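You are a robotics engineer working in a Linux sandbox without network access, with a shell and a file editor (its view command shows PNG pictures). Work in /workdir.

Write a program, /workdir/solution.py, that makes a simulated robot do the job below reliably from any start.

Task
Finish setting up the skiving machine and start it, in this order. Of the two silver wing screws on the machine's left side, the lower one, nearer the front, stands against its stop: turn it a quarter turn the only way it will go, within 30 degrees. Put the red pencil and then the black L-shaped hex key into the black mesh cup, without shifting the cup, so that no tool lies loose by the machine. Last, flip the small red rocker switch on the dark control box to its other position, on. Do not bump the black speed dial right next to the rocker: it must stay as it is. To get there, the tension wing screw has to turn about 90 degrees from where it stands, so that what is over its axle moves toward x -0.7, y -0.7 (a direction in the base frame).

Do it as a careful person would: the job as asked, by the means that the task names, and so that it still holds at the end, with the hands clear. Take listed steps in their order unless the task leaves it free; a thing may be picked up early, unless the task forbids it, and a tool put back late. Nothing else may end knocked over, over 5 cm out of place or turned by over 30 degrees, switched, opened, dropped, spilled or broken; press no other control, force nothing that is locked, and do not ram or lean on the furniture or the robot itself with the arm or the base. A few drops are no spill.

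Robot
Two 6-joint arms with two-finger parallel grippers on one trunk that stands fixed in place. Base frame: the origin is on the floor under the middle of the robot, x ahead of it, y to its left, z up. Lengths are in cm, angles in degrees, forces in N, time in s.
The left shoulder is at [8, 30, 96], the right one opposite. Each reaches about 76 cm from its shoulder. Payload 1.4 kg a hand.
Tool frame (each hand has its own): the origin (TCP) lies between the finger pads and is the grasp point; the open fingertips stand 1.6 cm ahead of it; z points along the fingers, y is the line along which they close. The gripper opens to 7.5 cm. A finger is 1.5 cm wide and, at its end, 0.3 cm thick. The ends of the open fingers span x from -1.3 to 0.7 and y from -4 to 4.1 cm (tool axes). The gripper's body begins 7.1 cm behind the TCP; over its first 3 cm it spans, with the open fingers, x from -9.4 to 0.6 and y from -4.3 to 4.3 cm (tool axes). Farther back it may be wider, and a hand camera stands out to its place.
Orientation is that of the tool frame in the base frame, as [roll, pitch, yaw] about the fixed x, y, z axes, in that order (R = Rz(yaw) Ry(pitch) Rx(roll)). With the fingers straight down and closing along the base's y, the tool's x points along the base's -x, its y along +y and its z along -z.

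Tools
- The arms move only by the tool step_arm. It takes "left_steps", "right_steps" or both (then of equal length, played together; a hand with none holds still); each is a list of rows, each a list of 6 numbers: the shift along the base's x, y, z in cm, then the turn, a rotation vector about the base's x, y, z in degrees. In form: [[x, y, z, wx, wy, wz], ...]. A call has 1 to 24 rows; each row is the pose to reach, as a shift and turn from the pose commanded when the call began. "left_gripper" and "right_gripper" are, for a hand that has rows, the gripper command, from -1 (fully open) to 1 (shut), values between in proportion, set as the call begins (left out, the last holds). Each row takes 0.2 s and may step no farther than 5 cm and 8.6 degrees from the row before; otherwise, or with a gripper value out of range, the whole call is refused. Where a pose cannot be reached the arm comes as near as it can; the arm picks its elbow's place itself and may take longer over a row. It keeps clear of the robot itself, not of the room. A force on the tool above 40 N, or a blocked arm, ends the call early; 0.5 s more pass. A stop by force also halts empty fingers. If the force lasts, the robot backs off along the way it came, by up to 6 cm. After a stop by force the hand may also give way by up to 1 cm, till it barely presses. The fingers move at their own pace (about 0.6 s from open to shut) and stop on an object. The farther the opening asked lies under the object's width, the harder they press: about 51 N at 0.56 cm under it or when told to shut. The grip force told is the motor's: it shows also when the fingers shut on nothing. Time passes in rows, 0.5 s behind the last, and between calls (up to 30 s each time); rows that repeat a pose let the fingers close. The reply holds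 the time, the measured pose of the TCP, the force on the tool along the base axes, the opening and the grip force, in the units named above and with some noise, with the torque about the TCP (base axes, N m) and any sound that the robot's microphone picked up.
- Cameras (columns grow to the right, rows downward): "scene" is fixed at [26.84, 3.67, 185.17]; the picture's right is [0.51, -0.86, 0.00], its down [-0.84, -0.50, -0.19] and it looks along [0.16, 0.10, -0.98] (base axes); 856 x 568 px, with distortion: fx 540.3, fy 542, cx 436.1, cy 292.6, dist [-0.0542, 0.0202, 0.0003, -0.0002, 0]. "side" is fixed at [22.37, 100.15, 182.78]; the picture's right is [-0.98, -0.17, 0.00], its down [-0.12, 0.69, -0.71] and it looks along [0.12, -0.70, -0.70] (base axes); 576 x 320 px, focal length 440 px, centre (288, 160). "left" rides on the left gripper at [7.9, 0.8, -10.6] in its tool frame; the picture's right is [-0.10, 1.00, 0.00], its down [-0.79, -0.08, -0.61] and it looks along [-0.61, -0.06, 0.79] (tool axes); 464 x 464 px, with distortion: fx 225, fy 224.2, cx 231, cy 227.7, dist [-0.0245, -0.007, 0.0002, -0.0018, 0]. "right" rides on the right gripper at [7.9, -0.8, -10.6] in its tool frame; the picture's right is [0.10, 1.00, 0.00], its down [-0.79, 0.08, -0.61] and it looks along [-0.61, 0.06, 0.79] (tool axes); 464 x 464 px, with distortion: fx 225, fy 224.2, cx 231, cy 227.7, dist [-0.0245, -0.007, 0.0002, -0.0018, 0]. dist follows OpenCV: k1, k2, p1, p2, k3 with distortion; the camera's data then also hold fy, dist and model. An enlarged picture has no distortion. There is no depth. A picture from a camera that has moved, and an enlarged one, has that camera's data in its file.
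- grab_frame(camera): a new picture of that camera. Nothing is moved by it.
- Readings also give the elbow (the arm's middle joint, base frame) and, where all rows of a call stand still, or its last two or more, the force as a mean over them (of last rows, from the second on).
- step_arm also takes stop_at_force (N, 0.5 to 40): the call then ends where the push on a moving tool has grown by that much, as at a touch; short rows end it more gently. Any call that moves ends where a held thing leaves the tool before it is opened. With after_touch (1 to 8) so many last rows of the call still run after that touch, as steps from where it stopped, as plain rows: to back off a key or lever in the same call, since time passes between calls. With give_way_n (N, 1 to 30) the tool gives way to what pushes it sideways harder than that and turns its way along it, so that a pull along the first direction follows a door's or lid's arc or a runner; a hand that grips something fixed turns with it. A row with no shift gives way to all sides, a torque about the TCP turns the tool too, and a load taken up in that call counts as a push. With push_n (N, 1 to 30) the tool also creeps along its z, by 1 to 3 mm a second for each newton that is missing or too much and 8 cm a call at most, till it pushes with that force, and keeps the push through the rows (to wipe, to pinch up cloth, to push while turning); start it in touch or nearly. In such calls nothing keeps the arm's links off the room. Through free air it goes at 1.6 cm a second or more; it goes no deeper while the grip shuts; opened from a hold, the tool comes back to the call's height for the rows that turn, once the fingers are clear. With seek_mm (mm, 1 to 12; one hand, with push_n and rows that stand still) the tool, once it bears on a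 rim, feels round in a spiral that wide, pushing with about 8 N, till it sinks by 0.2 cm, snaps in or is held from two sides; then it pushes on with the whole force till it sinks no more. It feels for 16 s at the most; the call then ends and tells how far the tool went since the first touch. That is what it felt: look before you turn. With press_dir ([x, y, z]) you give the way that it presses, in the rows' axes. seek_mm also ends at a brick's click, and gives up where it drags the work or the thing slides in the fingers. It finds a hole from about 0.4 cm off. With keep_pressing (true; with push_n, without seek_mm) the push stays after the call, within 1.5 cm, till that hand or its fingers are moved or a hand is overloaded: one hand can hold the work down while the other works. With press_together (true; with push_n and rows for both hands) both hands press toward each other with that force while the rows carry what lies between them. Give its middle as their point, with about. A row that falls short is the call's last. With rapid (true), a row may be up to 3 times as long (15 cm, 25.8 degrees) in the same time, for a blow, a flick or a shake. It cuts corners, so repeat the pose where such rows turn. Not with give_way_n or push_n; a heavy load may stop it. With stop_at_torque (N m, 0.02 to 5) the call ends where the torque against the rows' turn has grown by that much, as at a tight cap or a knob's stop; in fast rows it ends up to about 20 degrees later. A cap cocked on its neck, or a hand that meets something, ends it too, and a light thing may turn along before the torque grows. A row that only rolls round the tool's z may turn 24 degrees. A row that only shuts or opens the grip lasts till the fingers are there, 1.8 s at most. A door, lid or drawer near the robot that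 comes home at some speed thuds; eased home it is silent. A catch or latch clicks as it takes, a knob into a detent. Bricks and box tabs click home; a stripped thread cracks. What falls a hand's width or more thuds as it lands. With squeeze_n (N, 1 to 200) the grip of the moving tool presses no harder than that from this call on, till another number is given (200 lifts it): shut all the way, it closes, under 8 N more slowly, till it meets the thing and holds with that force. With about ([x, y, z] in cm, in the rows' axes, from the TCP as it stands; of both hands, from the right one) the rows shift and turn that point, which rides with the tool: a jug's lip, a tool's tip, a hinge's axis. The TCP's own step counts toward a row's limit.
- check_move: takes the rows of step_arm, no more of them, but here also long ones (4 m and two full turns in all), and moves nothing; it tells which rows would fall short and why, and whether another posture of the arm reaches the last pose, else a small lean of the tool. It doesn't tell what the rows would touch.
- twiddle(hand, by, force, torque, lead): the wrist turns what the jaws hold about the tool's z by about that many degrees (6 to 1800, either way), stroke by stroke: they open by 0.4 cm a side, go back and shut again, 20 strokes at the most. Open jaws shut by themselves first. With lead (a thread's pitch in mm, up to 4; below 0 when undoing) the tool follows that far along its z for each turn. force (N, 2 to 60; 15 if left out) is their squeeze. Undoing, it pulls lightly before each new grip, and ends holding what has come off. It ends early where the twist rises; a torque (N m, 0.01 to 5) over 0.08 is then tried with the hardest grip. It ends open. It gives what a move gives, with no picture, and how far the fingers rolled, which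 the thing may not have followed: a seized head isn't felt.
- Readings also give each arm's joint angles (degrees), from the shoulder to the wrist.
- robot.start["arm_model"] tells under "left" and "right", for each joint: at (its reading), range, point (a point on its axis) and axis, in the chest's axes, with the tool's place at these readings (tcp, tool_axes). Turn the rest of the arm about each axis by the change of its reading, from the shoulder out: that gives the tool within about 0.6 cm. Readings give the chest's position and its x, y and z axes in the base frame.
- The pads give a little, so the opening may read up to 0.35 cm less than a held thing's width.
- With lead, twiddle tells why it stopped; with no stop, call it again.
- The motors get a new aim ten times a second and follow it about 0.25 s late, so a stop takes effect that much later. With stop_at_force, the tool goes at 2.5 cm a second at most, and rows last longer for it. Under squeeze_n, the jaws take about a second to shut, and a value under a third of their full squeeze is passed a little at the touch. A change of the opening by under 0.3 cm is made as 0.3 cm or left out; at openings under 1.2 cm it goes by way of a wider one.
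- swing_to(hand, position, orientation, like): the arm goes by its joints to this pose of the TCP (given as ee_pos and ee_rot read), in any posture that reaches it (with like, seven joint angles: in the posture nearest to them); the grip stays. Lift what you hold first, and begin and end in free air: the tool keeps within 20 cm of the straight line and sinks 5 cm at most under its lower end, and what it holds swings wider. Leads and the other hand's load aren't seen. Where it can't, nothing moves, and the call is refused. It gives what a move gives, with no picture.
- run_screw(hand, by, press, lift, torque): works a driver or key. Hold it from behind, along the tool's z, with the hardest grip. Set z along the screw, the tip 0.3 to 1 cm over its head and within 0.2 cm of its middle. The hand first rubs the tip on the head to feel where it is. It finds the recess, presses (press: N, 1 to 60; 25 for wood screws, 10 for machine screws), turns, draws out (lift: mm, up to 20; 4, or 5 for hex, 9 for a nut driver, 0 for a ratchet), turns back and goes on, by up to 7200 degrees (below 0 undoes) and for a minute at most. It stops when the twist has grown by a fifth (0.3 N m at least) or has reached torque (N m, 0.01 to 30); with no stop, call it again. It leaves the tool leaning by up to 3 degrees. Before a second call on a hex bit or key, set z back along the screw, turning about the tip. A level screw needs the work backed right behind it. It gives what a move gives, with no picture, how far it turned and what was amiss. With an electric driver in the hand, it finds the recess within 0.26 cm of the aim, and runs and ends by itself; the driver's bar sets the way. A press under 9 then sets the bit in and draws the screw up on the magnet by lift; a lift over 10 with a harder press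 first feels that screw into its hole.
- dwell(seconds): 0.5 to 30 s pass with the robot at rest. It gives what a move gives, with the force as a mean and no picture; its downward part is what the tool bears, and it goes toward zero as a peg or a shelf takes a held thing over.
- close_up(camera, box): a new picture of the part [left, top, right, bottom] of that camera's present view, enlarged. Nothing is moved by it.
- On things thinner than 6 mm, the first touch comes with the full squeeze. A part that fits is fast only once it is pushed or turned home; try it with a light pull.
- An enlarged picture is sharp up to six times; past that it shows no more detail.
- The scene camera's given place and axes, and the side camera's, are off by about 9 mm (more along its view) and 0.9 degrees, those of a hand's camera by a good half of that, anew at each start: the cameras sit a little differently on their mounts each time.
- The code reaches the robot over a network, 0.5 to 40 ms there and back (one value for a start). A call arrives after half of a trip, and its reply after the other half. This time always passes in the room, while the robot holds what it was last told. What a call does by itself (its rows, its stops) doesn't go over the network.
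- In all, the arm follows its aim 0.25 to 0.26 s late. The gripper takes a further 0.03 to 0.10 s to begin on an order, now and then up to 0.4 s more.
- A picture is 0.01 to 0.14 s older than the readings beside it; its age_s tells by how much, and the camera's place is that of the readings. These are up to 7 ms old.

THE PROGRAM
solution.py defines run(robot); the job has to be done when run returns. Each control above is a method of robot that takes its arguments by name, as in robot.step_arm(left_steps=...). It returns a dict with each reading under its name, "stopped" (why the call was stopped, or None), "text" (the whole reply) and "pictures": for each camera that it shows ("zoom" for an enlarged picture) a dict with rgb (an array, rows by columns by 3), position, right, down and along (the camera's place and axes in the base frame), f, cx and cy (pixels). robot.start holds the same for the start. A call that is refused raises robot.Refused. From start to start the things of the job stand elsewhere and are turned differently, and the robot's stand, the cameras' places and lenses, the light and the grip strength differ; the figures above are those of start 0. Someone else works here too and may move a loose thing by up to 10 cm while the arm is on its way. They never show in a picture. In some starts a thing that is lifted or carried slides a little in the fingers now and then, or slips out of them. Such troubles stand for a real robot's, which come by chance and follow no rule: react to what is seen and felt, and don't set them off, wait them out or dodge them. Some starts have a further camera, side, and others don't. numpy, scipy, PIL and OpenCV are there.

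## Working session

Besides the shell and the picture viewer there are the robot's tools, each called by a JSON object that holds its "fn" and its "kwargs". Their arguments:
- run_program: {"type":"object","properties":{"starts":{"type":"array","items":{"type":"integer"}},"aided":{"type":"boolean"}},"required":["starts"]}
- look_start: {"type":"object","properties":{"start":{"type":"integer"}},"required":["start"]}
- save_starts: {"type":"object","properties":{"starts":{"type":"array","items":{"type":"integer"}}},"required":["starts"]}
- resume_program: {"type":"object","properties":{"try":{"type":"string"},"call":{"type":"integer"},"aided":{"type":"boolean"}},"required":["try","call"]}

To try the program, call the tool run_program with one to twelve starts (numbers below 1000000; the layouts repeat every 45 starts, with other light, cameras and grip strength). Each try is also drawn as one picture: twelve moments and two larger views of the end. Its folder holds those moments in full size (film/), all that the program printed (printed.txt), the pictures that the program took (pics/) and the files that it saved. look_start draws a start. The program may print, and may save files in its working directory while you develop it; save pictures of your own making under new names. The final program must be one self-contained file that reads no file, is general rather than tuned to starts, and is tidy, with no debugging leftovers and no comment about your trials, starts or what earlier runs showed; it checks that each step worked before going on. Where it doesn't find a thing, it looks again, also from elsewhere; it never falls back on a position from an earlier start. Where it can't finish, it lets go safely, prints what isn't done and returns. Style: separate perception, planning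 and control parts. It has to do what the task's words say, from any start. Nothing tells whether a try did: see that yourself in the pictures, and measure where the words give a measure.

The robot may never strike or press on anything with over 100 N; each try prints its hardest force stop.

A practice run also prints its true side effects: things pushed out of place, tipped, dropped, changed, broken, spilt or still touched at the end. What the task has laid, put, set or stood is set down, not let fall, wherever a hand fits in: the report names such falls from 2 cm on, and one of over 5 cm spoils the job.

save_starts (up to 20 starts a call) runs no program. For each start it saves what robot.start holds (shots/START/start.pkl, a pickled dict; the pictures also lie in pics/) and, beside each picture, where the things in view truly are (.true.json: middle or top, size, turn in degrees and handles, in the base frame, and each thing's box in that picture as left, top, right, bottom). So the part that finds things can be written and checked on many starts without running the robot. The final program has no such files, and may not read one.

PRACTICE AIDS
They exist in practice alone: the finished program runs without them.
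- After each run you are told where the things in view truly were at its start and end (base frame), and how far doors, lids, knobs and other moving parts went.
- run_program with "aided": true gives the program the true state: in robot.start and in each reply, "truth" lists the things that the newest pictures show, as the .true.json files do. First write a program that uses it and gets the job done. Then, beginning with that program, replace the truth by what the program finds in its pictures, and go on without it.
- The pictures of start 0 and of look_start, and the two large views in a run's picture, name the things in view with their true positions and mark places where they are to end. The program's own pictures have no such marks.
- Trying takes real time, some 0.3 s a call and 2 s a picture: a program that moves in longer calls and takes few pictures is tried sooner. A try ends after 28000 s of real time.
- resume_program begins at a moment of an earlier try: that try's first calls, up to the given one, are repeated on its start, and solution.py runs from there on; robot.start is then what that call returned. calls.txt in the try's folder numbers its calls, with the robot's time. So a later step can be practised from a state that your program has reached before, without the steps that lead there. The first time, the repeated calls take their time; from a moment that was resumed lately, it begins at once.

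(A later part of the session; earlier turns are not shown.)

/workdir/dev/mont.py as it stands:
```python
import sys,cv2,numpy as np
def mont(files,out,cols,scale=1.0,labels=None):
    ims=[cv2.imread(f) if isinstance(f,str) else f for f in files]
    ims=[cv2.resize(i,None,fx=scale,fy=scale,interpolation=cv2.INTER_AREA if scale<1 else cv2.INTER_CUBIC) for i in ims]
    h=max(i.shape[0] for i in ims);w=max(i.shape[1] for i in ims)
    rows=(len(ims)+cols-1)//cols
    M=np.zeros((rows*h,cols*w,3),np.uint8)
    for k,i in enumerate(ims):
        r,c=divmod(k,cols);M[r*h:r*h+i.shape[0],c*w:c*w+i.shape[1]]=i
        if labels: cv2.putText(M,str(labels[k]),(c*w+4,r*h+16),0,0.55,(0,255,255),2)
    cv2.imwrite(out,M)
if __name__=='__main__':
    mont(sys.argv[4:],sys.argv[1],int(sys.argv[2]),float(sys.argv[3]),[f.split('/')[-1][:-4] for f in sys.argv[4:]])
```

```bash
cd /workdir && cat src/e_job.py
```

```text
# =============================================================================
# The job
# =============================================================================

# How a thing is searched for and confirmed, the height of its middle, a radius that takes it in,
# and the part of the bench (in the machine's frame) where the search for it begins.
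Thing = namedtuple("Thing", "name search confirm height radius first_spot")
CUP = Thing("cup", search_cup, confirm_cup, 6, 10, (-42, -35))
CONTROL_BOX = Thing("control box", search_box, confirm_box, 3, 12, (-25, -50))

# The grip on a tool, where the tool lay, and its pose in the hand.
Hold = namedtuple("Hold", "grip lying held")


def lying(tool):
    radius = np.abs(tool.gaps).max() + 3
    return Thing(tool.name, partial(search_tool, tool), partial(confirm_tool, tool), 0, radius, (-42, -10))


class Job:
    """The steps of the job, and what has been seen so far."""

    PARKED = np.array([-20.0, -10, 68, 78, 90, 0])
    LOOKOUT = np.array([0.0, 12, 46, 78, 90, 0])
    # Views of the machine: target, azimuth (both in its frame), dip, distance and radius.
    LEFT_VIEWS = (((-4, -14, 5), -25, 35, 45, 28), ((-4, -4, 2), -45, 30, 30, 17))
    RIGHT_VIEWS = (((-6, -20, 5), 25, 35, 65, 28), ((-8, -20, 3), 10, 45, 35, 24), ((-8, -20, 5), 45, 25, 45, 26))

    def __init__(self, robot):
        readings = dict(robot.start)
        self.left, self.right = self.arms = [Arm(robot, hand, readings) for hand in ("left", "right")]
        self.calibration = None
        self.seen = {}  # the last known poses of things, by name
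        self.leaning = None  # the pencil's pose in the cup
        self.hold = None  # how the tool in hand was taken

    # --- Getting about ---

    @property
    def machine(self):
        return self.calibration.machine

    @property
    def cup(self):
        return self.seen[CUP.name]

    @property
    def control_box(self):
        return self.seen[CONTROL_BOX.name]

    def cup_contents(self):
        return [] if self.leaning is None else tool_blocks(PENCIL, self.leaning)

    def standing_things(self):
        return [tube(self.cup, CUP_BORE, CUP_RADIUS, CUP_HEIGHT), *self.cup_contents(),
                *control_box_blocks(self.control_box)]

    def nearest_arm(self, point):
        return min(self.arms, key=lambda arm: length(point - arm.kinematics.base))

    def space(self, arm, blocks=None, opening=None, loaded=True, machine=None):
        """The room that an arm has; without blocks given, it keeps above all that may stand on the bench."""
        other = self.right if arm is self.left else self.left
        machine = self.machine if machine is None else machine
        fixed = SURROUNDINGS + arm_blocks(other.kinematics, self.PARKED) + machine_blocks(machine)
        if blocks is None:
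            blocks = [box(machine, -100, -20, -100, 5, -AXLE_HEIGHT, 4.7), *self.cup_contents()]
        balls = arm.kinematics.hand_balls(arm.opening if opening is None else opening)
        return Space(arm.kinematics, np.vstack([balls, arm.load]) if loaded else balls, fixed + blocks)

    def travel(self, arm, joints):
        """Takes an arm to joint angles on a free way, with the other arm parked."""
        for each, goal in [(other, self.PARKED) for other in self.arms if other is not arm] + [(arm, joints)]:
            if each is arm or np.abs(each.joints - goal).max() > 10:
                route = self.space(each).route(each.joints, goal, 2.5)
                if route is None:
                    raise Setback(f"the {each.hand} arm has no free way")
                for waypoint in route:
                    each.swing(waypoint)

    def face(self, arm, target, azimuth, dip, distance, margin=3):
        """Points an arm's camera at target. Returns whether that could be done."""
        joints = plan_view(self.space(arm), arm.joints, target, azimuth, dip, distance, margin)
        if joints is not None:
            with suppress(Setback):
                self.travel(arm, joints)
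                return True
        return False

    def back_off(self, arm, offset):
        """Moves a hand straight by offset, as far as it reaches and keeps clear of the robot and the machine."""
        poses = shift(np.outer(np.linspace(0, 1, 20), offset)) @ arm.aim
        _, slack, clearance = self.space(arm, [], loaded=False).rate(poses)
        free = np.cumprod((slack[1:] > min(1, slack[0])) & (clearance[1:] > min(1, clearance[0] - 0.1))).sum()
        if free:
            with suppress(Setback):
                arm.follow([poses[free]])

    def rise(self, arm, height):
        """Lifts a hand until the fingertips, and what they hold, are at a height over the bench."""
        lowest = transform(arm.pose, np.vstack([FINGERTIP, arm.load[:, :3]]))[:, 2].min()
        if lowest < BENCH + height:
            self.back_off(arm, (BENCH + height - lowest) * Z)

    def stand_clear(self):
        for arm in self.arms:
            with suppress(Failure):
                if self.calibration:
                    self.rise(arm, 12)
                    self.travel(arm, self.PARKED)
                else:
                    arm.swing(self.PARKED)

    # --- Finding the machine, and calibrating the arms on it ---

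    def get_ready(self):
        for arm in self.arms:
            arm.move_by(7 * Z, step=3, opening=arm.FULL_OPENING)
            arm.swing(self.PARKED)
        self.find_machine()
        self.calibrate(self.left, self.LEFT_VIEWS)

    def find_machine(self):
        arm = self.left
        for yaw in (-20, 30, -50, 5, 55, -35, 18):
            arm.swing(np.array([yaw, *self.LOOKOUT[1:]]))
            fit = search_machine([arm.look(), arm.look(transform(arm.pose, (-3, 0, 50)), 35)])
            if fit:
                level = shift([*origin(fit.pose)[:2], BENCH + AXLE_HEIGHT]) @ turn(Z, heading(fit.pose[:3, 0]))
                self.calibration = Calibration(self.arms, level)
                self.calibration.add(arm, fit)
                return
        raise Failure("the machine is nowhere to be seen")

    def sight_fingers(self, arm):
        picture = arm.look(transform(arm.pose, -1.5 * Z), 7.5, hide_fingers=False)
        fit = refind([(picture, finger_edges(arm.opening))], arm.pose, (0.45, 0.3))
        if fit.share > 0.5:
            self.calibration.add(arm, fit, of_fingers=True)

    def sight_machine(self, arm, target, radius, doubt):
        """The machine's pose as the arm's camera sees it from where it is, or None."""
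        views = [(picture, MACHINE_EDGES) for picture in (arm.look(target, radius), arm.look())]
        for scale in (1, 2):
            fit = refind(views, self.machine, scale * np.array(doubt))
            if is_sound(fit, 100, 0.47):
                self.calibration.add(arm, fit)
                return fit.pose
        return None

    def calibrate(self, arm, views):
        """Sights the machine from each of the views; where that fails, from beside them."""
        sightings = 0
        for aside, (target, azimuth, dip, distance, radius) in itertools.product((0, -15, 15), views):
            target = transform(self.machine, target)
            if self.face(arm, target, heading(self.machine[:3, 0]) + azimuth + aside, dip, distance, margin=5):
                self.sight_fingers(arm)
                sightings += self.sight_machine(arm, target, radius, (1.0, 2.5)) is not None
            if sightings == len(views):
                return
        raise Failure(f"the {arm.hand} hand's camera does not make out the machine")

    # --- The wing screw ---

    SCREW_OPENING = 4.6

    def look_at_wings(self):
        """The angle of the screw's wings, seen along its axle."""
        arm = self.left
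        for azimuth, dip in ((-85, 15), (-75, 10), (-95, 25), (-70, 25), (-85, 5)):
            if self.face(arm, origin(self.machine), heading(self.machine[:3, 0]) + azimuth, dip, 18):
                machine = self.sight_machine(arm, origin(self.machine), 8, (0.6, 1.2))
                angle = None if machine is None else read_wings(arm.look(origin(machine), 2.2), machine)
                if angle is not None:
                    return angle
        raise Failure("the wings of the screw are not made out")

    def plan_stroke(self, machine):
        stroke = plan_stroke(self.space(self.left, opening=self.SCREW_OPENING, machine=machine), machine)
        if stroke is None:
            raise Setback("the left hand has no room at the screw")
        return stroke

    def ratchet(self, angle):
        """Turns the screw by its collar, in as many equal strokes as the arm's reach calls for."""
        def pinch(tilt, back=0.0):
            return pinch_pose(machine, stroke.azimuth, tilt, back)

        def arc(start, end, step):
            arm.follow(list(pinch(np.linspace(start, end, 8)[1:])), step=step)
            return end

        arm, machine = self.left, self.machine
        stroke = self.plan_stroke(machine)
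        arm.grip(self.SCREW_OPENING)
        self.travel(arm, arm.kinematics.joints(pinch(stroke.middle, 4)))
        try:
            for back, doubt in ((1.5, (0.4, 0.8)), (0, (0.3, 0.6))):
                machine = self.sight_machine(arm, transform(machine, (-2, -2, 1)), 8, doubt)
                if machine is None:
                    raise Setback("the machine is not made out from close by")
                stroke = self.plan_stroke(machine)
                arm.follow([pinch(stroke.middle, back)], step=1)
            tilt = stroke.middle
            for start, end in share_out(angle, stroke):
                arc(tilt, start, 2.5)
                arm.grip(0, squeeze_n=15)
                arm.grip(0)
                if abs(arm.opening - COLLAR_WIDTH) > 0.4:
                    raise Setback("the fingers are not on the collar")
                tilt = arc(start, end, 1.2)
                arm.grip(self.SCREW_OPENING)
        finally:
            arm.grip(self.SCREW_OPENING)
            self.back_off(arm, -5 * arm.pose[:3, 2])
            arm.grip(arm.FULL_OPENING)

    def turn_screw(self):
        """Turns the screw a quarter turn off its stop, going by what its wings show."""
        at_stop, missing = self.look_at_wings(), 90
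        for _ in range(5):
            with suppress(Setback):
                self.ratchet(missing)
            missing = wrapped(at_stop + 75 - self.look_at_wings(), 180) + 15
            if abs(missing) <= 12:
                return
        if abs(missing) > 24:
            raise Failure(f"the wing screw stands {abs(missing):.0f} degrees off a quarter turn")

    # --- Finding the loose things ---

    SEARCH_SPOTS = ((-42, -10), (-25, -10), (-42, -35), (-25, -50), (-45, 20), (-45, -60))

    def survey(self):
        self.calibrate(self.right, self.RIGHT_VIEWS)
        self.locate(CONTROL_BOX)
        self.locate(CUP)

    def spot(self, arm, thing, expected=None):
        """Looks for a thing from where the arm is: where it is expected, else in all of the view."""
        def look(*where):
            picture = arm.look(*where)
            if thing.name == KEY.name:
                picture.hide(transform(self.cup, CUP_WALL * (1.2, 1.2, 1.15) - Z))
                picture.hide(transform(self.control_box, BOX_CORNERS))
            return picture

        for is_search in (False, True):
            pose = thing.search(look(), self.machine) if is_search else expected
            if pose is not None:
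                pose = thing.confirm(look(origin(pose) + thing.height * Z, thing.radius), pose)
            if pose is not None:
                self.seen[thing.name] = pose
                return pose
        return None

    def inspect(self, thing, arm=None, sides=(0, 50, -50)):
        """Looks from close by at where a thing was last seen, and follows it if it has moved. Gives the arm, or None."""
        sides = list(sides)
        for _ in range(6):
            expected = self.seen[thing.name]
            target = origin(expected) + thing.height * Z
            looker = arm or self.nearest_arm(target)
            if self.face(looker, target, heading(target - looker.kinematics.base) + sides[0], 62, 24):
                pose = self.spot(looker, thing, expected)
                if pose is not None and length(origin(pose) - origin(expected)) < 2.5:
                    return looker
                if pose is not None:
                    continue
            sides.pop(0)
            if not sides:
                break
        return None

    def search(self, thing):
        """Looks for a thing, if need be all over the bench and from several sides. Gives the arm that sees it, or None."""
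        arm = thing.name in self.seen and self.inspect(thing)
        spots = sorted(self.SEARCH_SPOTS, key=lambda spot: length(np.subtract(spot, thing.first_spot)))
        for aside, (x, y) in itertools.product((0, 50, -50), spots):
            if arm:
                break
            target = transform(self.machine, (x, y, -AXLE_HEIGHT))
            looker = self.nearest_arm(target)
            if self.face(looker, target, heading(target - looker.kinematics.base) + aside, 62, 36):
                arm = self.spot(looker, thing) is not None and self.inspect(thing)
        return arm or None

    def locate(self, thing):
        arm = self.search(thing)
        if arm is None:
            raise Failure(f"the {thing.name} is nowhere to be seen")
        return arm

    def look_into_cup(self, arm):
        """Gives the names of the tools that are seen in the cup, and notes how the pencil leans."""
        picture = arm.look(origin(self.cup) + 8 * Z, 11)
        self.leaning = find_leaning_pencil(picture, self.cup)
        return [PENCIL.name] * (self.leaning is not None) + [KEY.name] * bool(shows_key_in(picture, self.cup))

    def is_seen_in_cup(self, tool):
        if tool.name in self.look_into_cup(self.locate(CUP)):
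            return True
        lookers = (self.inspect(CUP, sides=[side]) for side in (80, -80, 150))
        return any(arm and tool.name in self.look_into_cup(arm) for arm in lookers)

    # --- Putting the tools away ---

    PICKING_OPENING, RELEASE_OPENING, HOVER = 3.2, 2.4, 11

    def plan_insertion(self, arm, tool, held):
        """The pencil is to lean across the arm's way and away from the rocker, which leaves room for what follows."""
        across = unit(np.cross(Z, origin(self.cup) - self.nearest_arm(origin(self.cup)).kinematics.base))
        away = np.sign(across @ (origin(self.cup) - origin(self.control_box)))
        space = self.space(arm, self.standing_things(), self.RELEASE_OPENING, loaded=False)
        return plan_insertion(space, self.cup, self.cup_contents(), tool_balls(tool, held), 15 * away * across * (tool is PENCIL))

    def plan_handling(self, tool):
        def insertion_cost(arm, held):
            insertion = self.plan_insertion(arm, tool, held)
            return insertion.cost if insertion else np.inf

        pose, blocks = self.seen[tool.name], self.standing_things()
        spaces = {arm: self.space(arm, blocks, self.PICKING_OPENING) for arm in self.arms}
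        return plan_handling(spaces, tool, pose, insertion_cost, free_places(self.machine, tool, pose, blocks))

    def come_down(self, arm, pose):
        """Lowers the fingertips onto the bench at pose."""
        arm.follow([shift(2.5 * Z) @ pose])
        arm.settle(pose, level=True)
        for _ in range(3):
            arm.feel((pose[2, 3] - 2.0 - arm.pose[2, 3]) * Z, 6)
            if arm.pose[2, 3] < pose[2, 3] + 1.2:
                return
        raise Setback("the fingers do not get down to the bench")

    def pick_up(self, arm, tool, grip):
        """Takes a tool off the bench, looking at it twice on the way down."""
        def over(height):
            return shift(height * Z) @ grasp_poses(tool, self.seen[tool.name], grip)

        def look_again():
            expected = self.seen[tool.name]
            pose = self.spot(arm, lying(tool), expected)
            space = self.space(arm, self.standing_things(), self.PICKING_OPENING)
            if pose is None or pose_distance(pose, expected) > 4 or grasp_costs(space, tool, pose, grip[None]) == np.inf:
                raise Setback(f"the {tool.name} is not where it was")

        self.travel(arm, arm.kinematics.joints(over(self.HOVER)))
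        look_again()
        arm.follow([over(4.5)], opening=self.PICKING_OPENING)
        look_again()
        self.come_down(arm, over(0))
        arm.grip(0, press=0.7, squeeze_n=40)
        self.hold = Hold(grip, self.seen[tool.name], held_pose(tool, self.seen[tool.name], grip))
        arm.load = tool_balls(tool, self.hold.held)
        self.check_hold(arm, tool)
        self.rise(arm, self.HOVER)
        self.check_hold(arm, tool)

    def holds(self, arm, tool):
        return len(arm.load) and 0.6 * tool.radius < arm.opening < 2 * tool.radius + 0.3

    def check_hold(self, arm, tool):
        if not self.holds(arm, tool):
            raise Setback(f"the {tool.name} is not between the fingers")

    def let_go(self, arm, back=0.0):
        """Opens the fingers a little, and draws them back and up."""
        arm.grip(self.RELEASE_OPENING)
        arm.load = np.empty((0, 4))
        if back:
            self.back_off(arm, back * unit(Z - arm.pose[:3, 2]))
        self.rise(arm, 16)
        arm.grip(arm.FULL_OPENING)

    def lay_down(self, arm, tool, place):
        pose = place @ inverse(self.hold.held)
        self.travel(arm, arm.kinematics.joints(shift(self.HOVER * Z) @ pose))
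        self.check_hold(arm, tool)
        self.come_down(arm, pose)
        self.seen[tool.name] = place
        self.let_go(arm)

    def lay_back(self, arm, tool):
        """Lays a held tool where it was taken from, or else at a free place near that."""
        blocks, (grip, taken_at, _) = self.standing_things(), self.hold
        places = np.vstack([taken_at[None], free_places(self.machine, tool, taken_at, blocks)])
        space = self.space(arm, blocks, self.RELEASE_OPENING, loaded=False)
        costs = grasp_costs(space, tool, places, grip * (1, 1, 1, 1, 0, 1)) + pose_distance(places, taken_at) / 30
        balls = tool_balls(tool, taken_at)
        costs[0] += 10 * (clearance_of(balls[:, :3], balls[:, 3], blocks) < 1)
        self.lay_down(arm, tool, places[np.argmin(costs)])

    def lower_into_cup(self, arm, tool, is_checked):
        """Brings a held tool down to the cup's floor. Returns False if the cup is missed on the way."""
        insertion = self.plan_insertion(arm, tool, self.hold.held)
        if insertion is None:
            raise Setback(f"the {arm.hand} hand has no way into the cup")
        self.travel(arm, arm.kinematics.joints(shift(insertion.rise * Z) @ insertion.pose))
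        for height in (insertion.rise, 7.5, 4, 0):
            goal = shift(height * Z) @ insertion.pose
            if height < insertion.rise:
                arm.move_by((goal[2, 3] - arm.pose[2, 3]) * Z, step=1)
            arm.settle(goal, tolerance=0.3, tries=3, level=height > 0)
            self.check_hold(arm, tool)
            if is_checked and misses_cup(arm.look(), self.cup):
                return False
        return True

    def insert(self, arm, tool):
        """Lets a held tool go inside the cup. If the cup is missed, it is looked at from above again."""
        doubted = None
        for _ in range(4):
            if not self.inspect(CUP, arm):
                raise Setback("the cup is not where it was")
            self.check_hold(arm, tool)
            has_stayed = doubted is not None and pose_distance(doubted, self.cup) < 1.2
            if self.lower_into_cup(arm, tool, is_checked=not has_stayed):
                return self.let_go(arm, back=4)
            doubted = self.cup
            self.rise(arm, 12)
        raise Setback("the cup does not stay in its place")

    def recover(self, arm, tool):
        """Gets a hand clear after a setback; what it still holds is laid back on the bench. Returns whether it was."""
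        for _ in range(3):
            self.rise(arm, 12)
            if not self.holds(arm, tool):
                self.let_go(arm)
                return False
            with suppress(Setback):
                self.lay_back(arm, tool)
                return True
        raise Failure(f"the {tool.name} cannot be laid down again")

    def put_away(self, tool):
        """Gets a tool into the cup, turning it round on the bench first where that is handier."""
        was_let_go = False
        for _ in range(10):
            if not self.search(lying(tool)):
                if was_let_go:
                    return
                raise Failure(f"the {tool.name} is nowhere to be seen")
            self.look_into_cup(self.locate(CUP))
            arm, grip, place, cost = self.plan_handling(tool)
            if cost == np.inf:
                raise Failure(f"neither hand can take the {tool.name} to the cup")
            was_let_go = is_lifted = False
            try:
                self.pick_up(arm, tool, grip)
                if place is not None:
                    self.lay_down(arm, tool, place)
                    continue
                is_lifted = True
                self.insert(arm, tool)
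                was_let_go = True
            except Setback as setback:
                say("setback", setback)
                if self.recover(arm, tool) or not is_lifted:
                    continue
            if self.is_seen_in_cup(tool):
                return
        raise Failure(f"the {tool.name} does not get into the cup")

    # --- The rocker ---

    PRESS_POINT = np.array([1.25, 0.0, 5.7])
    PRESS_FORCES = (1, 2, 3, 4, 5, 6.5, 8, 10, 12, 15, 18, 22, 26)

    def plan_press(self, arm):
        cup = tube(self.cup, 0, CUP_RADIUS + 1.5, CUP_HEIGHT + 1.5)
        return plan_press(self.space(arm, [cup, *self.standing_things()], 0), transform(self.control_box, self.PRESS_POINT))

    def press_rocker(self):
        """Presses on the rocker's ON half with shut fingers. Returns whether it clicked."""
        presses = {arm: self.plan_press(arm) for arm in self.arms}
        arm = min(presses, key=lambda arm: presses[arm].cost if presses[arm] else np.inf)
        press = self.inspect(CONTROL_BOX, arm) and self.plan_press(arm)
        if not press:
            raise Setback("neither hand can get at the rocker")
        on_box = inverse(self.control_box) @ press.pose
        arm.grip(0, squeeze_n=20)
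        try:
            self.travel(arm, arm.kinematics.joints(shift(7 * Z) @ press.pose))
            for height in (3.5, 1.5):
                self.spot(arm, CONTROL_BOX, self.control_box)
                goal = self.control_box @ on_box
                if pose_distance(goal, press.pose) > 3:
                    raise Setback("the control box is not where it was")
                arm.follow([shift(height * Z) @ goal], step=1)
                arm.settle(goal, tolerance=0.2, level=True)
            return arm.press_down(arm.pose[2, 3] - goal[2, 3] + 0.5, self.PRESS_FORCES)
        finally:
            self.rise(arm, 13)
            arm.grip(arm.FULL_OPENING)

    def look_at_rocker(self):
        """ON or OFF as seen from the side, or None."""
        pivot = transform(self.control_box, ROCKER_PIVOT)
        arm = self.nearest_arm(pivot)
        azimuths = heading(self.control_box[:3, 0]) + np.array([70, -70, 110, -110])
        for azimuth in azimuths[np.argsort(np.abs(wrapped(azimuths - heading(pivot - arm.kinematics.base))))]:
            if self.face(arm, pivot, azimuth, 45, 24) and self.spot(arm, CONTROL_BOX, self.control_box) is not None:
                state = read_rocker(arm.look(transform(self.control_box, ROCKER_PIVOT), 6), self.control_box)
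                if state is not None:
                    return state
        return None

    def switch_on(self):
        if not self.is_seen_in_cup(PENCIL):
            self.put_away(PENCIL)
        for _ in range(4):
            with suppress(Setback):
                has_clicked = self.press_rocker()
                state = self.look_at_rocker()
                if state == ON or state is None and has_clicked:
                    return
        raise Failure("the rocker does not go over")


def run(robot):
    job = Job(robot)
    steps = [("turning the wing screw", [job.get_ready, job.turn_screw]),
             ("putting the pencil into the cup", [job.survey, partial(job.put_away, PENCIL)]),
             ("putting the hex key into the cup", [partial(job.put_away, KEY)]),
             ("switching the machine on", [job.switch_on])]
    try:
        while steps:
            for action in steps[0][1]:
                action()
            steps.pop(0)
        print("All done.")
    except (Failure, robot.Refused) as trouble:
        print(f"Stopped: {trouble}. Not done: {', '.join(name for name, _ in steps)}.")
    job.stand_clear()
```

```bash
cd /workdir && cat src/b_perception.py
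```

```text
# =============================================================================
# Perception
# =============================================================================

DEBUG = []


class Picture:
    """A picture with its pinhole camera."""

    DIRECTIONS = 16

    def __init__(self, rgb, focal, centre, pose):
        self.rgb, self.focal, self.centre, self.pose = rgb, focal, centre, pose
        self.size = len(rgb)
        self.clear = np.ones(rgb.shape[:2], np.uint8)

    @classmethod
    def of(cls, data):
        pose = shift(data["position"])
        pose[:3, :3] = Rotation.from_matrix(np.column_stack([data["right"], data["down"], data["along"]])).as_matrix()
        return cls(np.asarray(data["rgb"]), float(data["f"]), np.array([data["cx"], data["cy"]], float), pose)

    def reduced(self, factor):
        size = int(self.size * min(factor, 1))
        scale = size / self.size
        rgb, clear = (cv2.resize(image, (size, size), interpolation=cv2.INTER_AREA) for image in (self.rgb, self.clear))
        smaller = Picture(rgb, self.focal * scale, (self.centre + 0.5) * scale - 0.5, self.pose)
        smaller.clear = clear
        return smaller

    def scaled_to(self, resolution, point):
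        """The picture with at most so many pixels to the cm at a point."""
        return self.reduced(resolution * length(origin(self.pose) - point) / self.focal)

    def project(self, points):
        """The pixels and the depths of points."""
        local = transform(inverse(self.pose), points)
        depth = local[..., 2]
        return self.centre + self.focal * local[..., :2] / np.maximum(depth, 0.1)[..., None], depth

    def hide(self, points):
        """Marks what lies behind the convex hull of points as not seen."""
        pixels, _ = self.project(points)
        cv2.fillConvexPoly(self.clear, cv2.convexHull(np.clip(pixels, -9999, 9999).astype(np.int32)), 0)

    def shows(self, pixels):
        inside = ((pixels > 2) & (pixels < self.size - 3)).all(axis=-1)
        column, row = np.moveaxis(np.clip(pixels, 0, self.size - 1).astype(int), -1, 0)
        return inside & (self.clear[row, column] > 0)

    @cached_property
    def levels(self):
        return np.log(cv2.GaussianBlur(self.rgb.astype(np.float32), (0, 0), 0.8) + 20)

    @cached_property
    def redness(self):
        return self.levels[..., 0] - self.levels[..., 1]

    @cached_property
    def darkness(self):
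        return -self.levels[..., 0]

    @cached_property
    def gradient(self):
        """The gradient of the log brightness, in units of what makes a faint edge."""
        grey = cv2.GaussianBlur(self.rgb.astype(np.float32).mean(axis=2), (0, 0), 1.0)
        level = np.log(grey + 25)
        gradient = np.dstack([cv2.Sobel(level, cv2.CV_32F, 1, 0), cv2.Sobel(level, cv2.CV_32F, 0, 1)]) / 8
        return gradient / max(0.008, 2.5 * np.percentile(length(gradient), 30))

    @cached_property
    def edge_distances(self):
        """For each direction of the gradient, every pixel's distance to such an edge."""
        across, down = (np.clip(100 * self.gradient[..., i], -3e4, 3e4).astype(np.int16) for i in (0, 1))
        edges = (cv2.Canny(across, down, 100, 200, L2gradient=True) > 0) & (self.clear > 0)
        direction, step = heading(self.gradient), 360 / self.DIRECTIONS
        others = [~edges | (np.abs(wrapped(direction - step * k)) > step) for k in range(self.DIRECTIONS)]
        return [cv2.distanceTransform(other.astype(np.uint8), cv2.DIST_L2, 3) for other in others]

    def edge_nearness(self, tolerance):
        """How much nearer each pixel is to an edge of each direction than its surroundings are."""
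        maps = [np.exp(-(np.minimum(distance / tolerance, 5)) ** 2 / 2) for distance in self.edge_distances]
        width = int(10 * tolerance) + 10
        return np.array([near - 0.7 * cv2.blur(near, (width, width)) for near in maps]) * self.clear


def sample(image, pixels):
    """An image's values at a table of pixels."""
    pixels = pixels.astype(np.float32)
    return cv2.remap(image, pixels[..., 0], pixels[..., 1], cv2.INTER_LINEAR, borderMode=cv2.BORDER_REPLICATE)


def right_of(directions):
    return directions[..., ::-1] * (-1, 1)


def points_along(edges, counts):
    """Evenly spread points on edges, each with a second point a little farther along."""
    index = np.repeat(np.arange(len(edges)), counts)
    fraction = np.concatenate([(np.arange(count) + 0.5) / count for count in counts])
    start, way = edges[index, 0], edges[index, 1] - edges[index, 0]
    points = start + fraction[:, None] * way
    return np.stack([points, points + 0.1 * unit(way)]), index


def rank_poses(picture, edges, poses, tolerance):
    """How well the edges of a model lie on those of the picture, at each of the poses."""
    sizes = length(edges[:, 1] - edges[:, 0])
    points, _ = points_along(edges, np.clip(np.sqrt(sizes).round().astype(int), 1, 4))
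    nearness, scores = picture.edge_nearness(tolerance), []
    for part in np.array_split(poses, len(poses) // 2000 + 1):
        pixels, ahead = (picture.project(transform(part, p))[0] for p in points)
        direction = np.round(heading(right_of(ahead - pixels)) * picture.DIRECTIONS / 360).astype(int)
        column, row = np.moveaxis(np.clip(pixels, 0, picture.size - 1).round().astype(int), -1, 0)
        seen = picture.shows(pixels)
        total = (nearness[direction % picture.DIRECTIONS, row, column] * seen).sum(axis=1)
        scores.append(total / np.sqrt(seen.sum(axis=1) + 10))
    return np.concatenate(scores)


def measure_edges(picture, edges, pose, reach):
    """Looks across a model's edges for the picture's edges.

    Gives the points tried, their normals in the picture, the offsets of what was
    found (nan for nothing) and the edges that the points belong to.
    """
    ends, depths = picture.project(transform(pose, edges))
    counts = np.clip(length(ends[:, 1] - ends[:, 0]) / 7, 1, 10).astype(int)
    points, index = points_along(edges, counts)
    points = transform(pose, points)
    (pixels, ahead), _ = picture.project(points)
    seen = picture.shows(pixels) & (depths[index].min(axis=1) > 2)
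    points, pixels, normals = points[0, seen], pixels[seen], right_of(unit(ahead - pixels)[seen])
    if not seen.any():
        return points, normals, np.empty(0), index[seen]
    steps = np.arange(-reach - 1, reach + 2)
    gradient = sample(picture.gradient, pixels[:, None] + steps[:, None] * normals[:, None])
    across = (gradient * normals[:, None]).sum(axis=-1)
    before, middle, after = across[:, :-2], across[:, 1:-1], across[:, 2:]
    is_edge = (middle >= before) & (middle > after) & (middle > 1) & (middle > 0.88 * length(gradient[:, 1:-1]))
    merit = is_edge * np.sqrt(np.abs(middle)) * np.exp(-(steps[1:-1] / reach) ** 2)
    best = np.arange(len(merit)), merit.argmax(axis=1)
    bend = np.minimum(before[best] - 2 * middle[best] + after[best], -1e-6)
    offsets = steps[1:-1][best[1]] + (before[best] - after[best]) / (2 * bend)
    return points, normals, np.where(is_edge[best], offsets, np.nan), index[seen]


Fit = namedtuple("Fit", "pose found share covariance")


def is_sound(fit, found, share):
    return fit.found >= found and fit.share >= share


def fit_edges(views, start, expected, doubt, reaches=(8, 6, 4, 3, 2, 2)):
    """Refines a model's pose on (picture, edges) pairs that were taken from one camera pose.

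    The fit begins at start. It leans toward expected as far as the doubt about
    that (cm, degrees, at the camera) warrants.
    """
    camera, pose = views[0][0].pose, start
    stiffness = 1 / np.repeat(doubt, 3) ** 2
    for reach in reaches:
        slopes, offsets = [], []
        for picture, edges in views:
            points, normals, found, _ = measure_edges(picture, edges, pose, reach)
            local = transform(inverse(camera), points)
            by_shift = np.column_stack([normals, -(normals * local[:, :2]).sum(axis=1) / local[:, 2]])
            by_shift *= picture.focal / local[:, 2:]
            slopes.append(np.hstack([by_shift, np.radians(np.cross(local, by_shift))]))
            offsets.append(found)
        tried = np.concatenate(offsets)
        slopes, offsets = np.vstack(slopes)[np.isfinite(tried)], tried[np.isfinite(tried)]
        strayed, step = six_values(inverse(camera) @ pose @ inverse(expected) @ camera), np.zeros(6)
        for _ in range(3):
            weighted = slopes.T * 0.25 / (1 + ((offsets - slopes @ step) / (0.4 * reach)) ** 2) ** 2
            covariance = np.linalg.inv(weighted @ slopes + np.diag(stiffness))
            step = covariance @ (weighted @ offsets - stiffness * strayed)
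        pose = camera @ disturbance(step) @ inverse(camera) @ pose
    found = int((np.abs(offsets - slopes @ step) < 1.2).sum())
    return Fit(pose, found, found / max(len(tried), 1), covariance)


def best_fit(views, candidates, tolerance, expected, doubt):
    """Fits a model from the most promising of many candidate poses."""
    picture, edges = views[0]
    marks = np.array([edges.min(axis=(0, 1)), edges.max(axis=(0, 1)), edges[0, 0]])
    leaders = candidates[np.argsort(-rank_poses(picture, edges, candidates, tolerance))[:300]]
    fits = []
    while len(leaders) and len(fits) < 8:
        first = leaders[0]
        fits.append(fit_edges(views, first, first if expected is None else expected, doubt))
        pixels, _ = picture.project(transform(leaders, marks))
        leaders = leaders[length(pixels - pixels[0]).max(axis=1) > 2 * tolerance]
    return max(fits, key=lambda fit: fit.found * fit.share)


def refind(views, expected, doubt):
    """Fits a model that is about at the expected pose."""
    camera = views[0][0].pose
    candidates = camera @ scatter(6000, np.repeat(doubt, 3)) @ inverse(camera) @ expected
    return best_fit(views, candidates, 4, expected, doubt)


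def in_front(machine, poses):
    """Those of the poses that lie on the stretch of bench in front of the machine."""
    local = origin(inverse(machine) @ poses)
    return poses[(local[:, 0] > -64) & (local[:, 0] < -16) & (local[:, 1] > -80) & (local[:, 1] < 35)]


def standing_poses(picture, where, step, mark, height, yaws, least_dip=20):
    """Upright poses at a height that bring a model's mark onto a grid of pixels, where a mask allows."""
    pixels = step * np.argwhere((where & (picture.clear > 0))[::step, ::step])[:, ::-1]
    rays = unit(np.column_stack([pixels - picture.centre, np.full(len(pixels), picture.focal)])) @ picture.pose[:3, :3].T
    rays = rays[rays[:, 2] < -np.sin(np.radians(least_dip))]
    spots = origin(picture.pose) + rays * (height + mark[2] - picture.pose[2, 3]) / rays[:, 2:]
    return (shift(spots)[:, None] @ turn(Z, yaws) @ shift(-mark)).reshape(-1, 4, 4)


def outline(picture, pose, corners):
    """The edges that bound a dark convex body in a picture."""
    pixels, _ = picture.project(transform(pose, corners))
    return closed(corners[cv2.convexHull(pixels.astype(np.float32), clockwise=True, returnPoints=False).ravel()])


def search_machine(pictures):
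    """Looks for the machine anywhere in pictures whose camera may be well off its given pose."""
    views = [(picture, MACHINE_EDGES) for picture in pictures]
    for error in (0, -6, 6):
        poses = standing_poses(pictures[0], True, 5, MACHINE_MIDDLE, BENCH + AXLE_HEIGHT + error,
                               np.arange(-80, 81, 5), least_dip=12)
        fit = best_fit(views, poses, 3, None, (3, 8))
        if is_sound(fit, 120, 0.55):
            return fit
    return None


def search_cup(picture, machine):
    """The likeliest pose of the cup in a wide view, or None."""
    poses = np.vstack([standing_poses(picture, True, 4, CUP_HEIGHT * Z, BENCH + error, [0.0]) for error in (-1, 1)])
    poses = in_front(machine, poses)
    if not len(poses):
        return None
    fit = best_fit([(picture, CUP_RINGS)], poses, 3, None, (1, 1))
    return upright(fit.pose, CUP_HEIGHT) if is_sound(fit, 20, 0.35) else None


def confirm_cup(picture, pose):
    """The exact pose of the cup if it is about at pose, else None."""
    picture = picture.scaled_to(10, transform(pose, CUP_HEIGHT * Z))
    wall = outline(picture, pose, CUP_WALL)
    sides = wall[wall[:, 0, 2] != wall[:, 1, 2]]
    edges = np.vstack([outline(picture, pose, CUP_RIM), outline(picture, pose, CUP_BASE), CUP_MOUTH, sides])
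    fit = refind([(picture, edges)], pose, (1.2, 1.5))
    DEBUG.append(fit)
    return shift(origin(upright(fit.pose, CUP_HEIGHT))) if is_sound(fit, 40, 0.5) else None


def misses_cup(picture, pose):
    """Whether a view from any side has the cup's place in sight, but not the cup there."""
    top = transform(pose, CUP_HEIGHT * Z)
    if picture.shows(picture.project(transform(pose, CUP_RIM))[0]).mean() < 0.5:
        return False
    picture = picture.scaled_to(7, top)
    fit = refind([(picture, outline(picture, pose, CUP_BODY))], pose, (0.7, 1.0))
    DEBUG.append((fit, transform(fit.pose, CUP_HEIGHT * Z) - top))
    return fit.share < 0.52 or length(transform(fit.pose, CUP_HEIGHT * Z) - top) > 1.6


def search_box(picture, machine):
    """The likeliest pose of the control box in a wide view, or None."""
    poses = standing_poses(picture, picture.redness > 0.45, 4, ROCKER_PIVOT + 0.55 * Z, BENCH, np.arange(0, 360, 6))
    poses = in_front(machine, poses)
    if not len(poses):
        return None
    edges = np.vstack([closed(BOX_CORNERS[:4]), closed(BOX_CORNERS[4:8]), closed(rocked(ROCKER_FACE, 0))])
    return upright(best_fit([(picture, edges)], poses, 4, None, (1, 1)).pose, ROCKER_PIVOT[2])


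def confirm_box(picture, pose):
    """The exact pose of the control box if it is about at pose, else None."""
    nearby = shift((BENCH - pose[2, 3]) * Z) @ pose @ scatter(8000, (1, 1, 0.25, 0, 0, 5))
    models = [np.vstack([outline(picture, pose, BOX_CORNERS), closed(rocked(ROCKER_FACE, tilt))]) for tilt in (OFF, ON)]
    fit = max((best_fit([(picture, edges)], nearby, 4, None, (0.5, 1.5)) for edges in models), key=lambda fit: fit.found)
    DEBUG.append(fit)
    return upright(fit.pose, ROCKER_PIVOT[2]) if is_sound(fit, 32, 0.5) else None


def slant(pixels):
    """The direction in which the convex hull of pixels is longest."""
    moments = cv2.moments(cv2.convexHull(pixels.astype(np.float32)))
    return np.degrees(np.arctan2(2 * moments["mu11"], moments["mu20"] - moments["mu02"])) / 2


def read_rocker(picture, box_pose):
    """ON or OFF, by the slant of the rocker's red patch; None if the view does not tell."""
    on, off, face = (picture.project(transform(box_pose, rocked(points, tilt)))[0]
                     for points, tilt in ((ROCKER_BODY, ON), (ROCKER_BODY, OFF), (ROCKER_FACE, 0)))
    if not picture.shows(face).all():
        return None
    column, row = face.mean(axis=0).astype(int)
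    _, patches = cv2.connectedComponents((picture.redness > picture.redness[row, column] / 2).astype(np.uint8))
    seen = slant(np.argwhere(patches == patches[row, column])[:, ::-1])
    from_on, from_off = (abs(wrapped(seen - slant(pixels), 180)) for pixels in (on, off))
    DEBUG.append((from_on, from_off))
    if min(from_on, from_off) > 6 or abs(from_on - from_off) < 6:
        return None
    return ON if from_on < from_off else OFF


def read_wings(picture, machine):
    """The angle of the screw's wings from upright toward the front, or None if they are not made out."""
    angles, x, z = combinations(np.arange(0, 180, 2), *[np.linspace(-0.2, 0.2, 15)] * 2)
    scores = rank_poses(picture, WING_EDGES, machine @ shift(np.column_stack([x, 0 * x, z])) @ turn(Y, -angles), 2)
    best = angles[scores.argmax()]
    rival = scores[np.abs(wrapped(angles - best, 180)) > 20].max()
    DEBUG.append((best, scores.max(), rival))
    return best if scores.max() > rival + 0.2 else None


def stroke_strengths(picture, tool, strokes, poses, unseen=0.0):
    """For each pose, from 0 to 1, how clearly lines of a tool's colour and width run along the strokes."""
    colour = getattr(picture, tool.colour)
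    points, _ = points_along(strokes, [8] * len(strokes))
    strengths = []
    for part in np.array_split(poses, len(poses) // 10000 + 1):
        (pixels, depths), (ahead, _) = (picture.project(transform(part, p)) for p in points)
        aside = right_of(unit(ahead - pixels)) * (1.5 + 2 * tool.radius * picture.focal / np.maximum(depths, 5))[..., None]
        contrasts = sample(colour, pixels) - np.array([sample(colour, pixels + aside), sample(colour, pixels - aside)])
        weaker, stronger = np.sort(np.tanh(np.maximum(contrasts, 0) / 0.3), axis=0)
        strengths.append(np.where(picture.shows(pixels), 0.75 * weaker + 0.25 * stronger, unseen))
    return np.vstack(strengths).mean(axis=-1)


def match_tool(picture, tool, poses, unseen=0.0):
    """Homes in on a lying tool from candidate poses. Gives the best pose and its score."""
    def rate(poses):
        return (stroke_strengths(picture, tool, tool.strokes, poses, unseen)
                - 0.5 * stroke_strengths(picture, tool, tool.gaps, poses))

    for scale in (1, 0.5, 0.25):
        leaders = poses[np.argsort(-rate(poses))[:40]]
        changes = disturbance(RANDOM.normal(size=(50 * len(leaders), 6)) * (0.8, 0.2, 0, 0, 0, 2) * scale)
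        poses = np.repeat(leaders, 50, axis=0) @ changes
    scores = rate(poses)
    DEBUG.append(scores.max())
    return poses[scores.argmax()], scores.max()


def search_tool(tool, picture, machine):
    """The likeliest pose of a lying tool in a wide view, or None."""
    thin = cv2.morphologyEx(getattr(picture, tool.colour), cv2.MORPH_TOPHAT, np.ones((21, 21))) > 0.3
    poses = standing_poses(picture, thin, 2, 0 * Z, BENCH + tool.radius, np.arange(0, 180, 4), least_dip=25)
    poses = in_front(machine, poses)
    if not len(poses):
        return None
    poses = poses[np.argsort(-stroke_strengths(picture, tool, tool.axes[:1] * 0.7, poses))[:4000]]
    pose, score = match_tool(picture, tool, np.vstack([poses @ flip for flip in (np.eye(4), *turn(np.eye(3), 180))]))
    return pose if score > 0.6 else None


def confirm_tool(tool, picture, pose):
    """The exact pose of a tool if it lies about at pose, else None."""
    nearby = pose @ disturbance(RANDOM.normal(size=(4000, 6)) * (1.0, 1.0, 0, 0, 0, 3))
    pose, score = match_tool(picture, tool, nearby, unseen=0.6)
    return pose if score > 0.76 else None


def along(ways):
    """Poses whose x axes point along ways."""
    return turn(Z, heading(ways)) @ turn(Y, -np.degrees(np.arcsin(unit(ways)[:, 2])))


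def shows_key_in(picture, cup):
    """Whether the upper part of the hex key is seen through the cup's mouth, leaning on its wall."""
    picture = picture.scaled_to(9, transform(cup, CUP_HEIGHT * Z))
    mouth, _ = picture.project(transform(cup, circle(CUP_BORE - 0.3, 9.5)))
    picture.clear &= cv2.fillConvexPoly(np.zeros_like(picture.clear), mouth.astype(np.int32), 1)
    count, reach, shaft = 20000, CUP_BORE - KEY.radius, length(KEY.axes[0, 1] - KEY.axes[0, 0])
    feet, tops = transform(turn(Z, RANDOM.uniform(0, 360, (2, count))), reach * X)
    feet *= np.sqrt(RANDOM.random((count, 1)))
    ways = tops - feet + np.sqrt(shaft**2 - length(tops - feet) ** 2)[:, None] * Z
    poses = cup @ shift(feet + RANDOM.uniform(0.5, 1.5, (count, 1)) * Z) @ along(ways)
    upper_part = np.array([(3.1, 0, 0), (8.9, 0, 0)])
    ends, _ = picture.project(transform(poses, upper_part))
    poses = poses[length(ends[:, 0] - ends[:, 1]) > 22]
    DEBUG.append(stroke_strengths(picture, KEY, upper_part[None], poses).max())
    return stroke_strengths(picture, KEY, upper_part[None], poses).max() > 0.78


def find_leaning_pencil(picture, cup):
    """The pose of the pencil if it stands in the cup, leaning on its rim, else None."""
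    foot_side, across = combinations(np.arange(0, 360, 4), np.arange(-140, 141, 10))
    reach = CUP_BORE - PENCIL.radius
    feet = transform(turn(Z, foot_side), (reach, 0, CUP_FLOOR + 0.2))
    ways = transform(turn(Z, foot_side + 180 + across), (reach, 0, CUP_HEIGHT)) - feet
    poses = cup @ shift(feet) @ along(ways) @ shift(PENCIL.axes[0, 1])
    scores = (stroke_strengths(picture, PENCIL, PENCIL.strokes, poses)
              - 0.5 * stroke_strengths(picture, PENCIL, PENCIL.gaps, poses))
    DEBUG.append(scores.max())
    return poses[scores.argmax()] if scores.max() > 0.55 else None


def finger_edges(opening):
    """The outline of both fingers as the hand camera sees it, in the tool frame."""
    corners = np.array([(0.76, 2.08, -4.8), (0.72, 0.64, -1.31), (0.69, 0.16, 1.49),
                        (0.43, 0.0, 1.62), (-0.71, -0.06, 1.32), (-4.59, 0.14, -3.2)]) + opening / 2 * Y
    edges = np.stack([corners[:-1], corners[1:]], axis=1)
    return np.concatenate([edges, edges[:, ::-1] * (1, -1, 1)])


def hide_gripper(picture, tool, opening):
    finger = np.array([(1.0, -0.2, 2.0), (1.0, 0.6, 2.0), (-1, -0.2, 2.0), (-9.5, -0.3, -5), (1, -0.3, -6),
                       (1, 2.7, -5), (-9.5, 2.7, -5), (1, 2.7, -8)]) + opening / 2 * Y
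    body = np.column_stack(combinations((1.2, -9), (-4.8, 4.8), (-5.3, -12)))
    for part in (finger, finger * (1, -1, 1), body):
        picture.hide(transform(tool, part))


class Calibration:
    """Works out the arms' joint offsets, the camera mounts and the machine's pose from sightings."""

    ARM_DOUBT = np.array([0.8, 2.5, 4, 4, 2.5, 2.5, 0.45, 0.45, 0.45, 0.3, 0.3, 0.3])
    MACHINE_DOUBT = np.array([10, 10, 0.5, 10])
    PLAY = np.diag(np.repeat((0.15, 0.3), 3) ** 2)

    def __init__(self, arms, machine):
        self.arms, self.first_guess, self.machine = arms, machine, machine
        self.doubt = np.concatenate([self.ARM_DOUBT] * len(arms) + [self.MACHINE_DOUBT])
        self.values = np.zeros(len(self.doubt))
        self.sightings = []

    def add(self, arm, fit, of_fingers=False):
        """Takes in a fit of the machine, or of the arm's own fingers, made at the arm's present pose."""
        covariance = fit.covariance + self.PLAY * (0.01 if of_fingers else 1)
        weights = np.linalg.inv(np.linalg.cholesky(covariance))
        joints = None if of_fingers else arm.joints - arm.kinematics.offsets
        self.sightings.append((self.arms.index(arm), joints, inverse(arm.camera) @ fit.pose, weights))
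        self.values = least_squares(self.misfit, self.values, loss="soft_l1", f_scale=2).x
        offsets, mounts, self.machine = self.unpack(self.values)
        for each, offset, mount in zip(self.arms, offsets, mounts):
            each.kinematics.offsets, each.mount = offset, mount

    def unpack(self, values):
        of_arms, of_machine = values[:-4].reshape(-1, 12), values[-4:]
        mounts = [arm.lens.pose @ disturbance(error) for arm, error in zip(self.arms, of_arms[:, 6:])]
        return of_arms[:, :6], mounts, self.first_guess @ shift(of_machine[:3]) @ turn(Z, of_machine[3])

    def misfit(self, values):
        offsets, mounts, machine = self.unpack(values)
        misfits = [values / self.doubt]
        for index, joints, seen, weights in self.sightings:
            expected = inverse(mounts[index])
            if joints is not None:
                expected = expected @ inverse(self.arms[index].kinematics.tool(joints + offsets[index])) @ machine
            misfits.append(weights @ six_values(seen @ inverse(expected)))
        return np.concatenate(misfits)
```

```bash
cd /workdir && cat dev/lib.py dev/t22.py dev/layouts.py; ls runs | tail -20; ls dev
```

```text
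import sys,pickle,glob,time; sys.path.insert(0,'/workdir/dev')
from mont import mont
_src=''.join(open(f).read() for f in sorted(glob.glob('/workdir/src/*.py')))
exec(compile(_src,'lib_src','exec'))
np.set_printoptions(precision=2,suppress=True,linewidth=200)
def load(run): return pickle.load(open((glob.glob(f'/workdir/runs/{run}/log.pkl') or glob.glob(f'/workdir/runs/{run}*/log.pkl'))[0],'rb'))
def shots(run):
    L=load(run); return {e['tag']:e for e in L if 'pic' in e and e['tag']}
def bgr(p,gain=1.0):
    rgb=p.rgb if hasattr(p,'rgb') else p['rgb']
    return (255*(rgb[...,::-1]/255.)**(1/gain)).astype(np.uint8)
def draw(p,E,pose,scale=2,gain=1.3,labels=None,col=(0,255,0),im=None):
    if im is None: im=cv2.resize(bgr(p,gain),None,fx=scale,fy=scale,interpolation=cv2.INTER_CUBIC)
    uv,z=p.project(transform(pose,E)); uv=(uv+.5)*scale-.5
    for i,(e,d) in enumerate(zip(uv,z)):
        if d.min()<2 or np.abs(e).max()>5000: continue
        cv2.line(im,*[tuple(np.int32(x*16)) for x in e],col,1,cv2.LINE_AA,4)
        if labels is not None: cv2.putText(im,str(labels[i]),tuple(np.int32(e.mean(0))),0,.36,(0,0,255),1)
    return im
def read_pose(r,hand):
    M=shift(r[hand+'_ee_pos']); M[:3,:3]=Rotation.from_euler('xyz',r[hand+'_ee_rot'],degrees=True).as_matrix(); return M
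def hull_hide(p,e):
    hand=e['kw']['camera']; tool=read_pose(e['read'],hand); h=e['read'][hand+'_grip_width']/2
    for s in (1,-1):
        p.hide(transform(tool,[(x,s*(h+y),z) for x,y,z in ((1.2,-.4,2.2),(1.2,.8,2.2),(-9.5,-.6,-5),(1,-.4,-6),(1,3,-5),(-9.5,3,-5),(1,3,-8))]))
    p.hide(transform(tool,[(x,y,z) for x in (1.2,-9) for y in (-4.8,4.8) for z in (-5.3,-12)]))
def getpic(e):
    p=Picture.of(e['pic']); hull_hide(p,e); return p
RUNS=['008_start8']+[f'009_start{s}' for s in (0,22,1,5,13,31,20,11)]
def runM(run): return [e for e in load(run) if e['kind']=='M'][0]['M']
if __name__=='__main__':
    P=shots(sys.argv[1]); tags=sys.argv[4:] or list(P)
    mont([bgr(P[t]['pic']) for t in tags],'/workdir/v/a.png',int(sys.argv[2]),float(sys.argv[3]),tags)
def logpic(e):
    p=Picture.of(e['pic']); p.pose=e['camera']; p.clear=np.unpackbits(e['clear'])[:p.size**2].reshape(p.size,p.size).copy(); return p
def thing(e,name):
    t=[t for t in e['r'].get('truth') or [] if t['name']==name]; return t[0] if t else None
import sys; sys.path.insert(0,'dev')
from lib import *
run,a,b=sys.argv[1],int(sys.argv[2]),int(sys.argv[3]); L=load(run)
for i in range(a,b):
    e=L[i]
    if e['kind']=='step_arm':
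        h='left' if 'left_steps' in e['kw'] else 'right'; r=e['r']; q=Kinematics(h).joints(read_pose(r,h))
        print(i,[s for s in e['stack'] if s not in('play','follow','move_by','run','g')][-2:],len(e['kw'][h+'_steps']),np.array(r[h+'_ee_pos']),q.round(0),'w',r[h+'_grip_width'],'F',r[h+'_force'],(r['stopped'] or '')[:18])
from lib import *
import json
def layout(s):
    T={}
    for f in glob.glob(f'/workdir/shots/{s}/pics/*.true.json'):
        for t in json.load(open(f))['things']: T[t['name']]=t
    return T
def machine_of(T):
    if 'tension wing screw' in T:
        w=T['tension wing screw']; a=w['axis']; return shift(w['pivot'])@turn(Z,round(heading(np.array(a))+90))
    w=T['skiver switch']; a=w['axis']; R=turn(Z,round(heading(np.array(a))+90)); return shift(w['pivot'])@R@shift((22.7,47.3,.4))
if __name__=='__main__':
    for s in (13,22,8,5,19,25):
        e=shots(f'014_start{s}')['hexy1']; f=search_tool(logpic(e),KEY,0); t=thing(e,'hex key'); print(s,origin(f),heading(f[:3,0]).round(),f[2,2].round(),t['centre'],t['yaw'],t['tilt'],t['handles'])
    for s in range(40):
        try: T=layout(s)
        except Exception as x: print(s,x); continue
        if not T: continue
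        g=lambda n:(T[n]['centre'][:2],T[n]['yaw']) if n in T else None
        print(s,origin(machine_of(T))[:2].round(),heading(machine_of(T)[:3,0]).round(),g('pencil'),g('hex key'),g('pen pot') and g('pen pot')[0])
013_start14
013_start7
014_start13
014_start19
014_start22
014_start25
014_start5
014_start8
015_start3
016_start3
016_start6
017_start6
018_start0
018_start19
018_start22
018_start6
019_start0
019_start13
019_start19
019_start7
base.py
coll.py
coll2.py
common.py
e1.py
e2.py
e3.py
e4.py
e5.py
e6.py
e7.py
e8.py
f1.py
f2.py
f3.py
fine.py
harness.py
kin.py
layouts.py
lib.py
lines0.pkl
lines3d.py
lines4.py
lines_b.pkl
lines_m.pkl
match3.pkl
model0.py
mont.py
mounts.pkl
pick_edges.py
poses1.pkl
sel.pkl
select_edges.py
sfm.py
sfm0.pkl
sfm1.pkl
sfm2.pkl
sfm3.pkl
sfm3.py
sfm3b.py
show.py
stats.pkl
summ.py
t1.py
t10.py
t11.py
t12.py
t13.py
t14.py
t15.py
t16.py
t17.py
t18.py
t19.py
t2.py
t20.py
t21.py
t22.py
t23.py
t3.py
t4.py
t5.py
t6.py
t7.py
t8.py
t9.py
table.txt
tk.py
util.py
views.py
views0.pkl
views1.pkl
```

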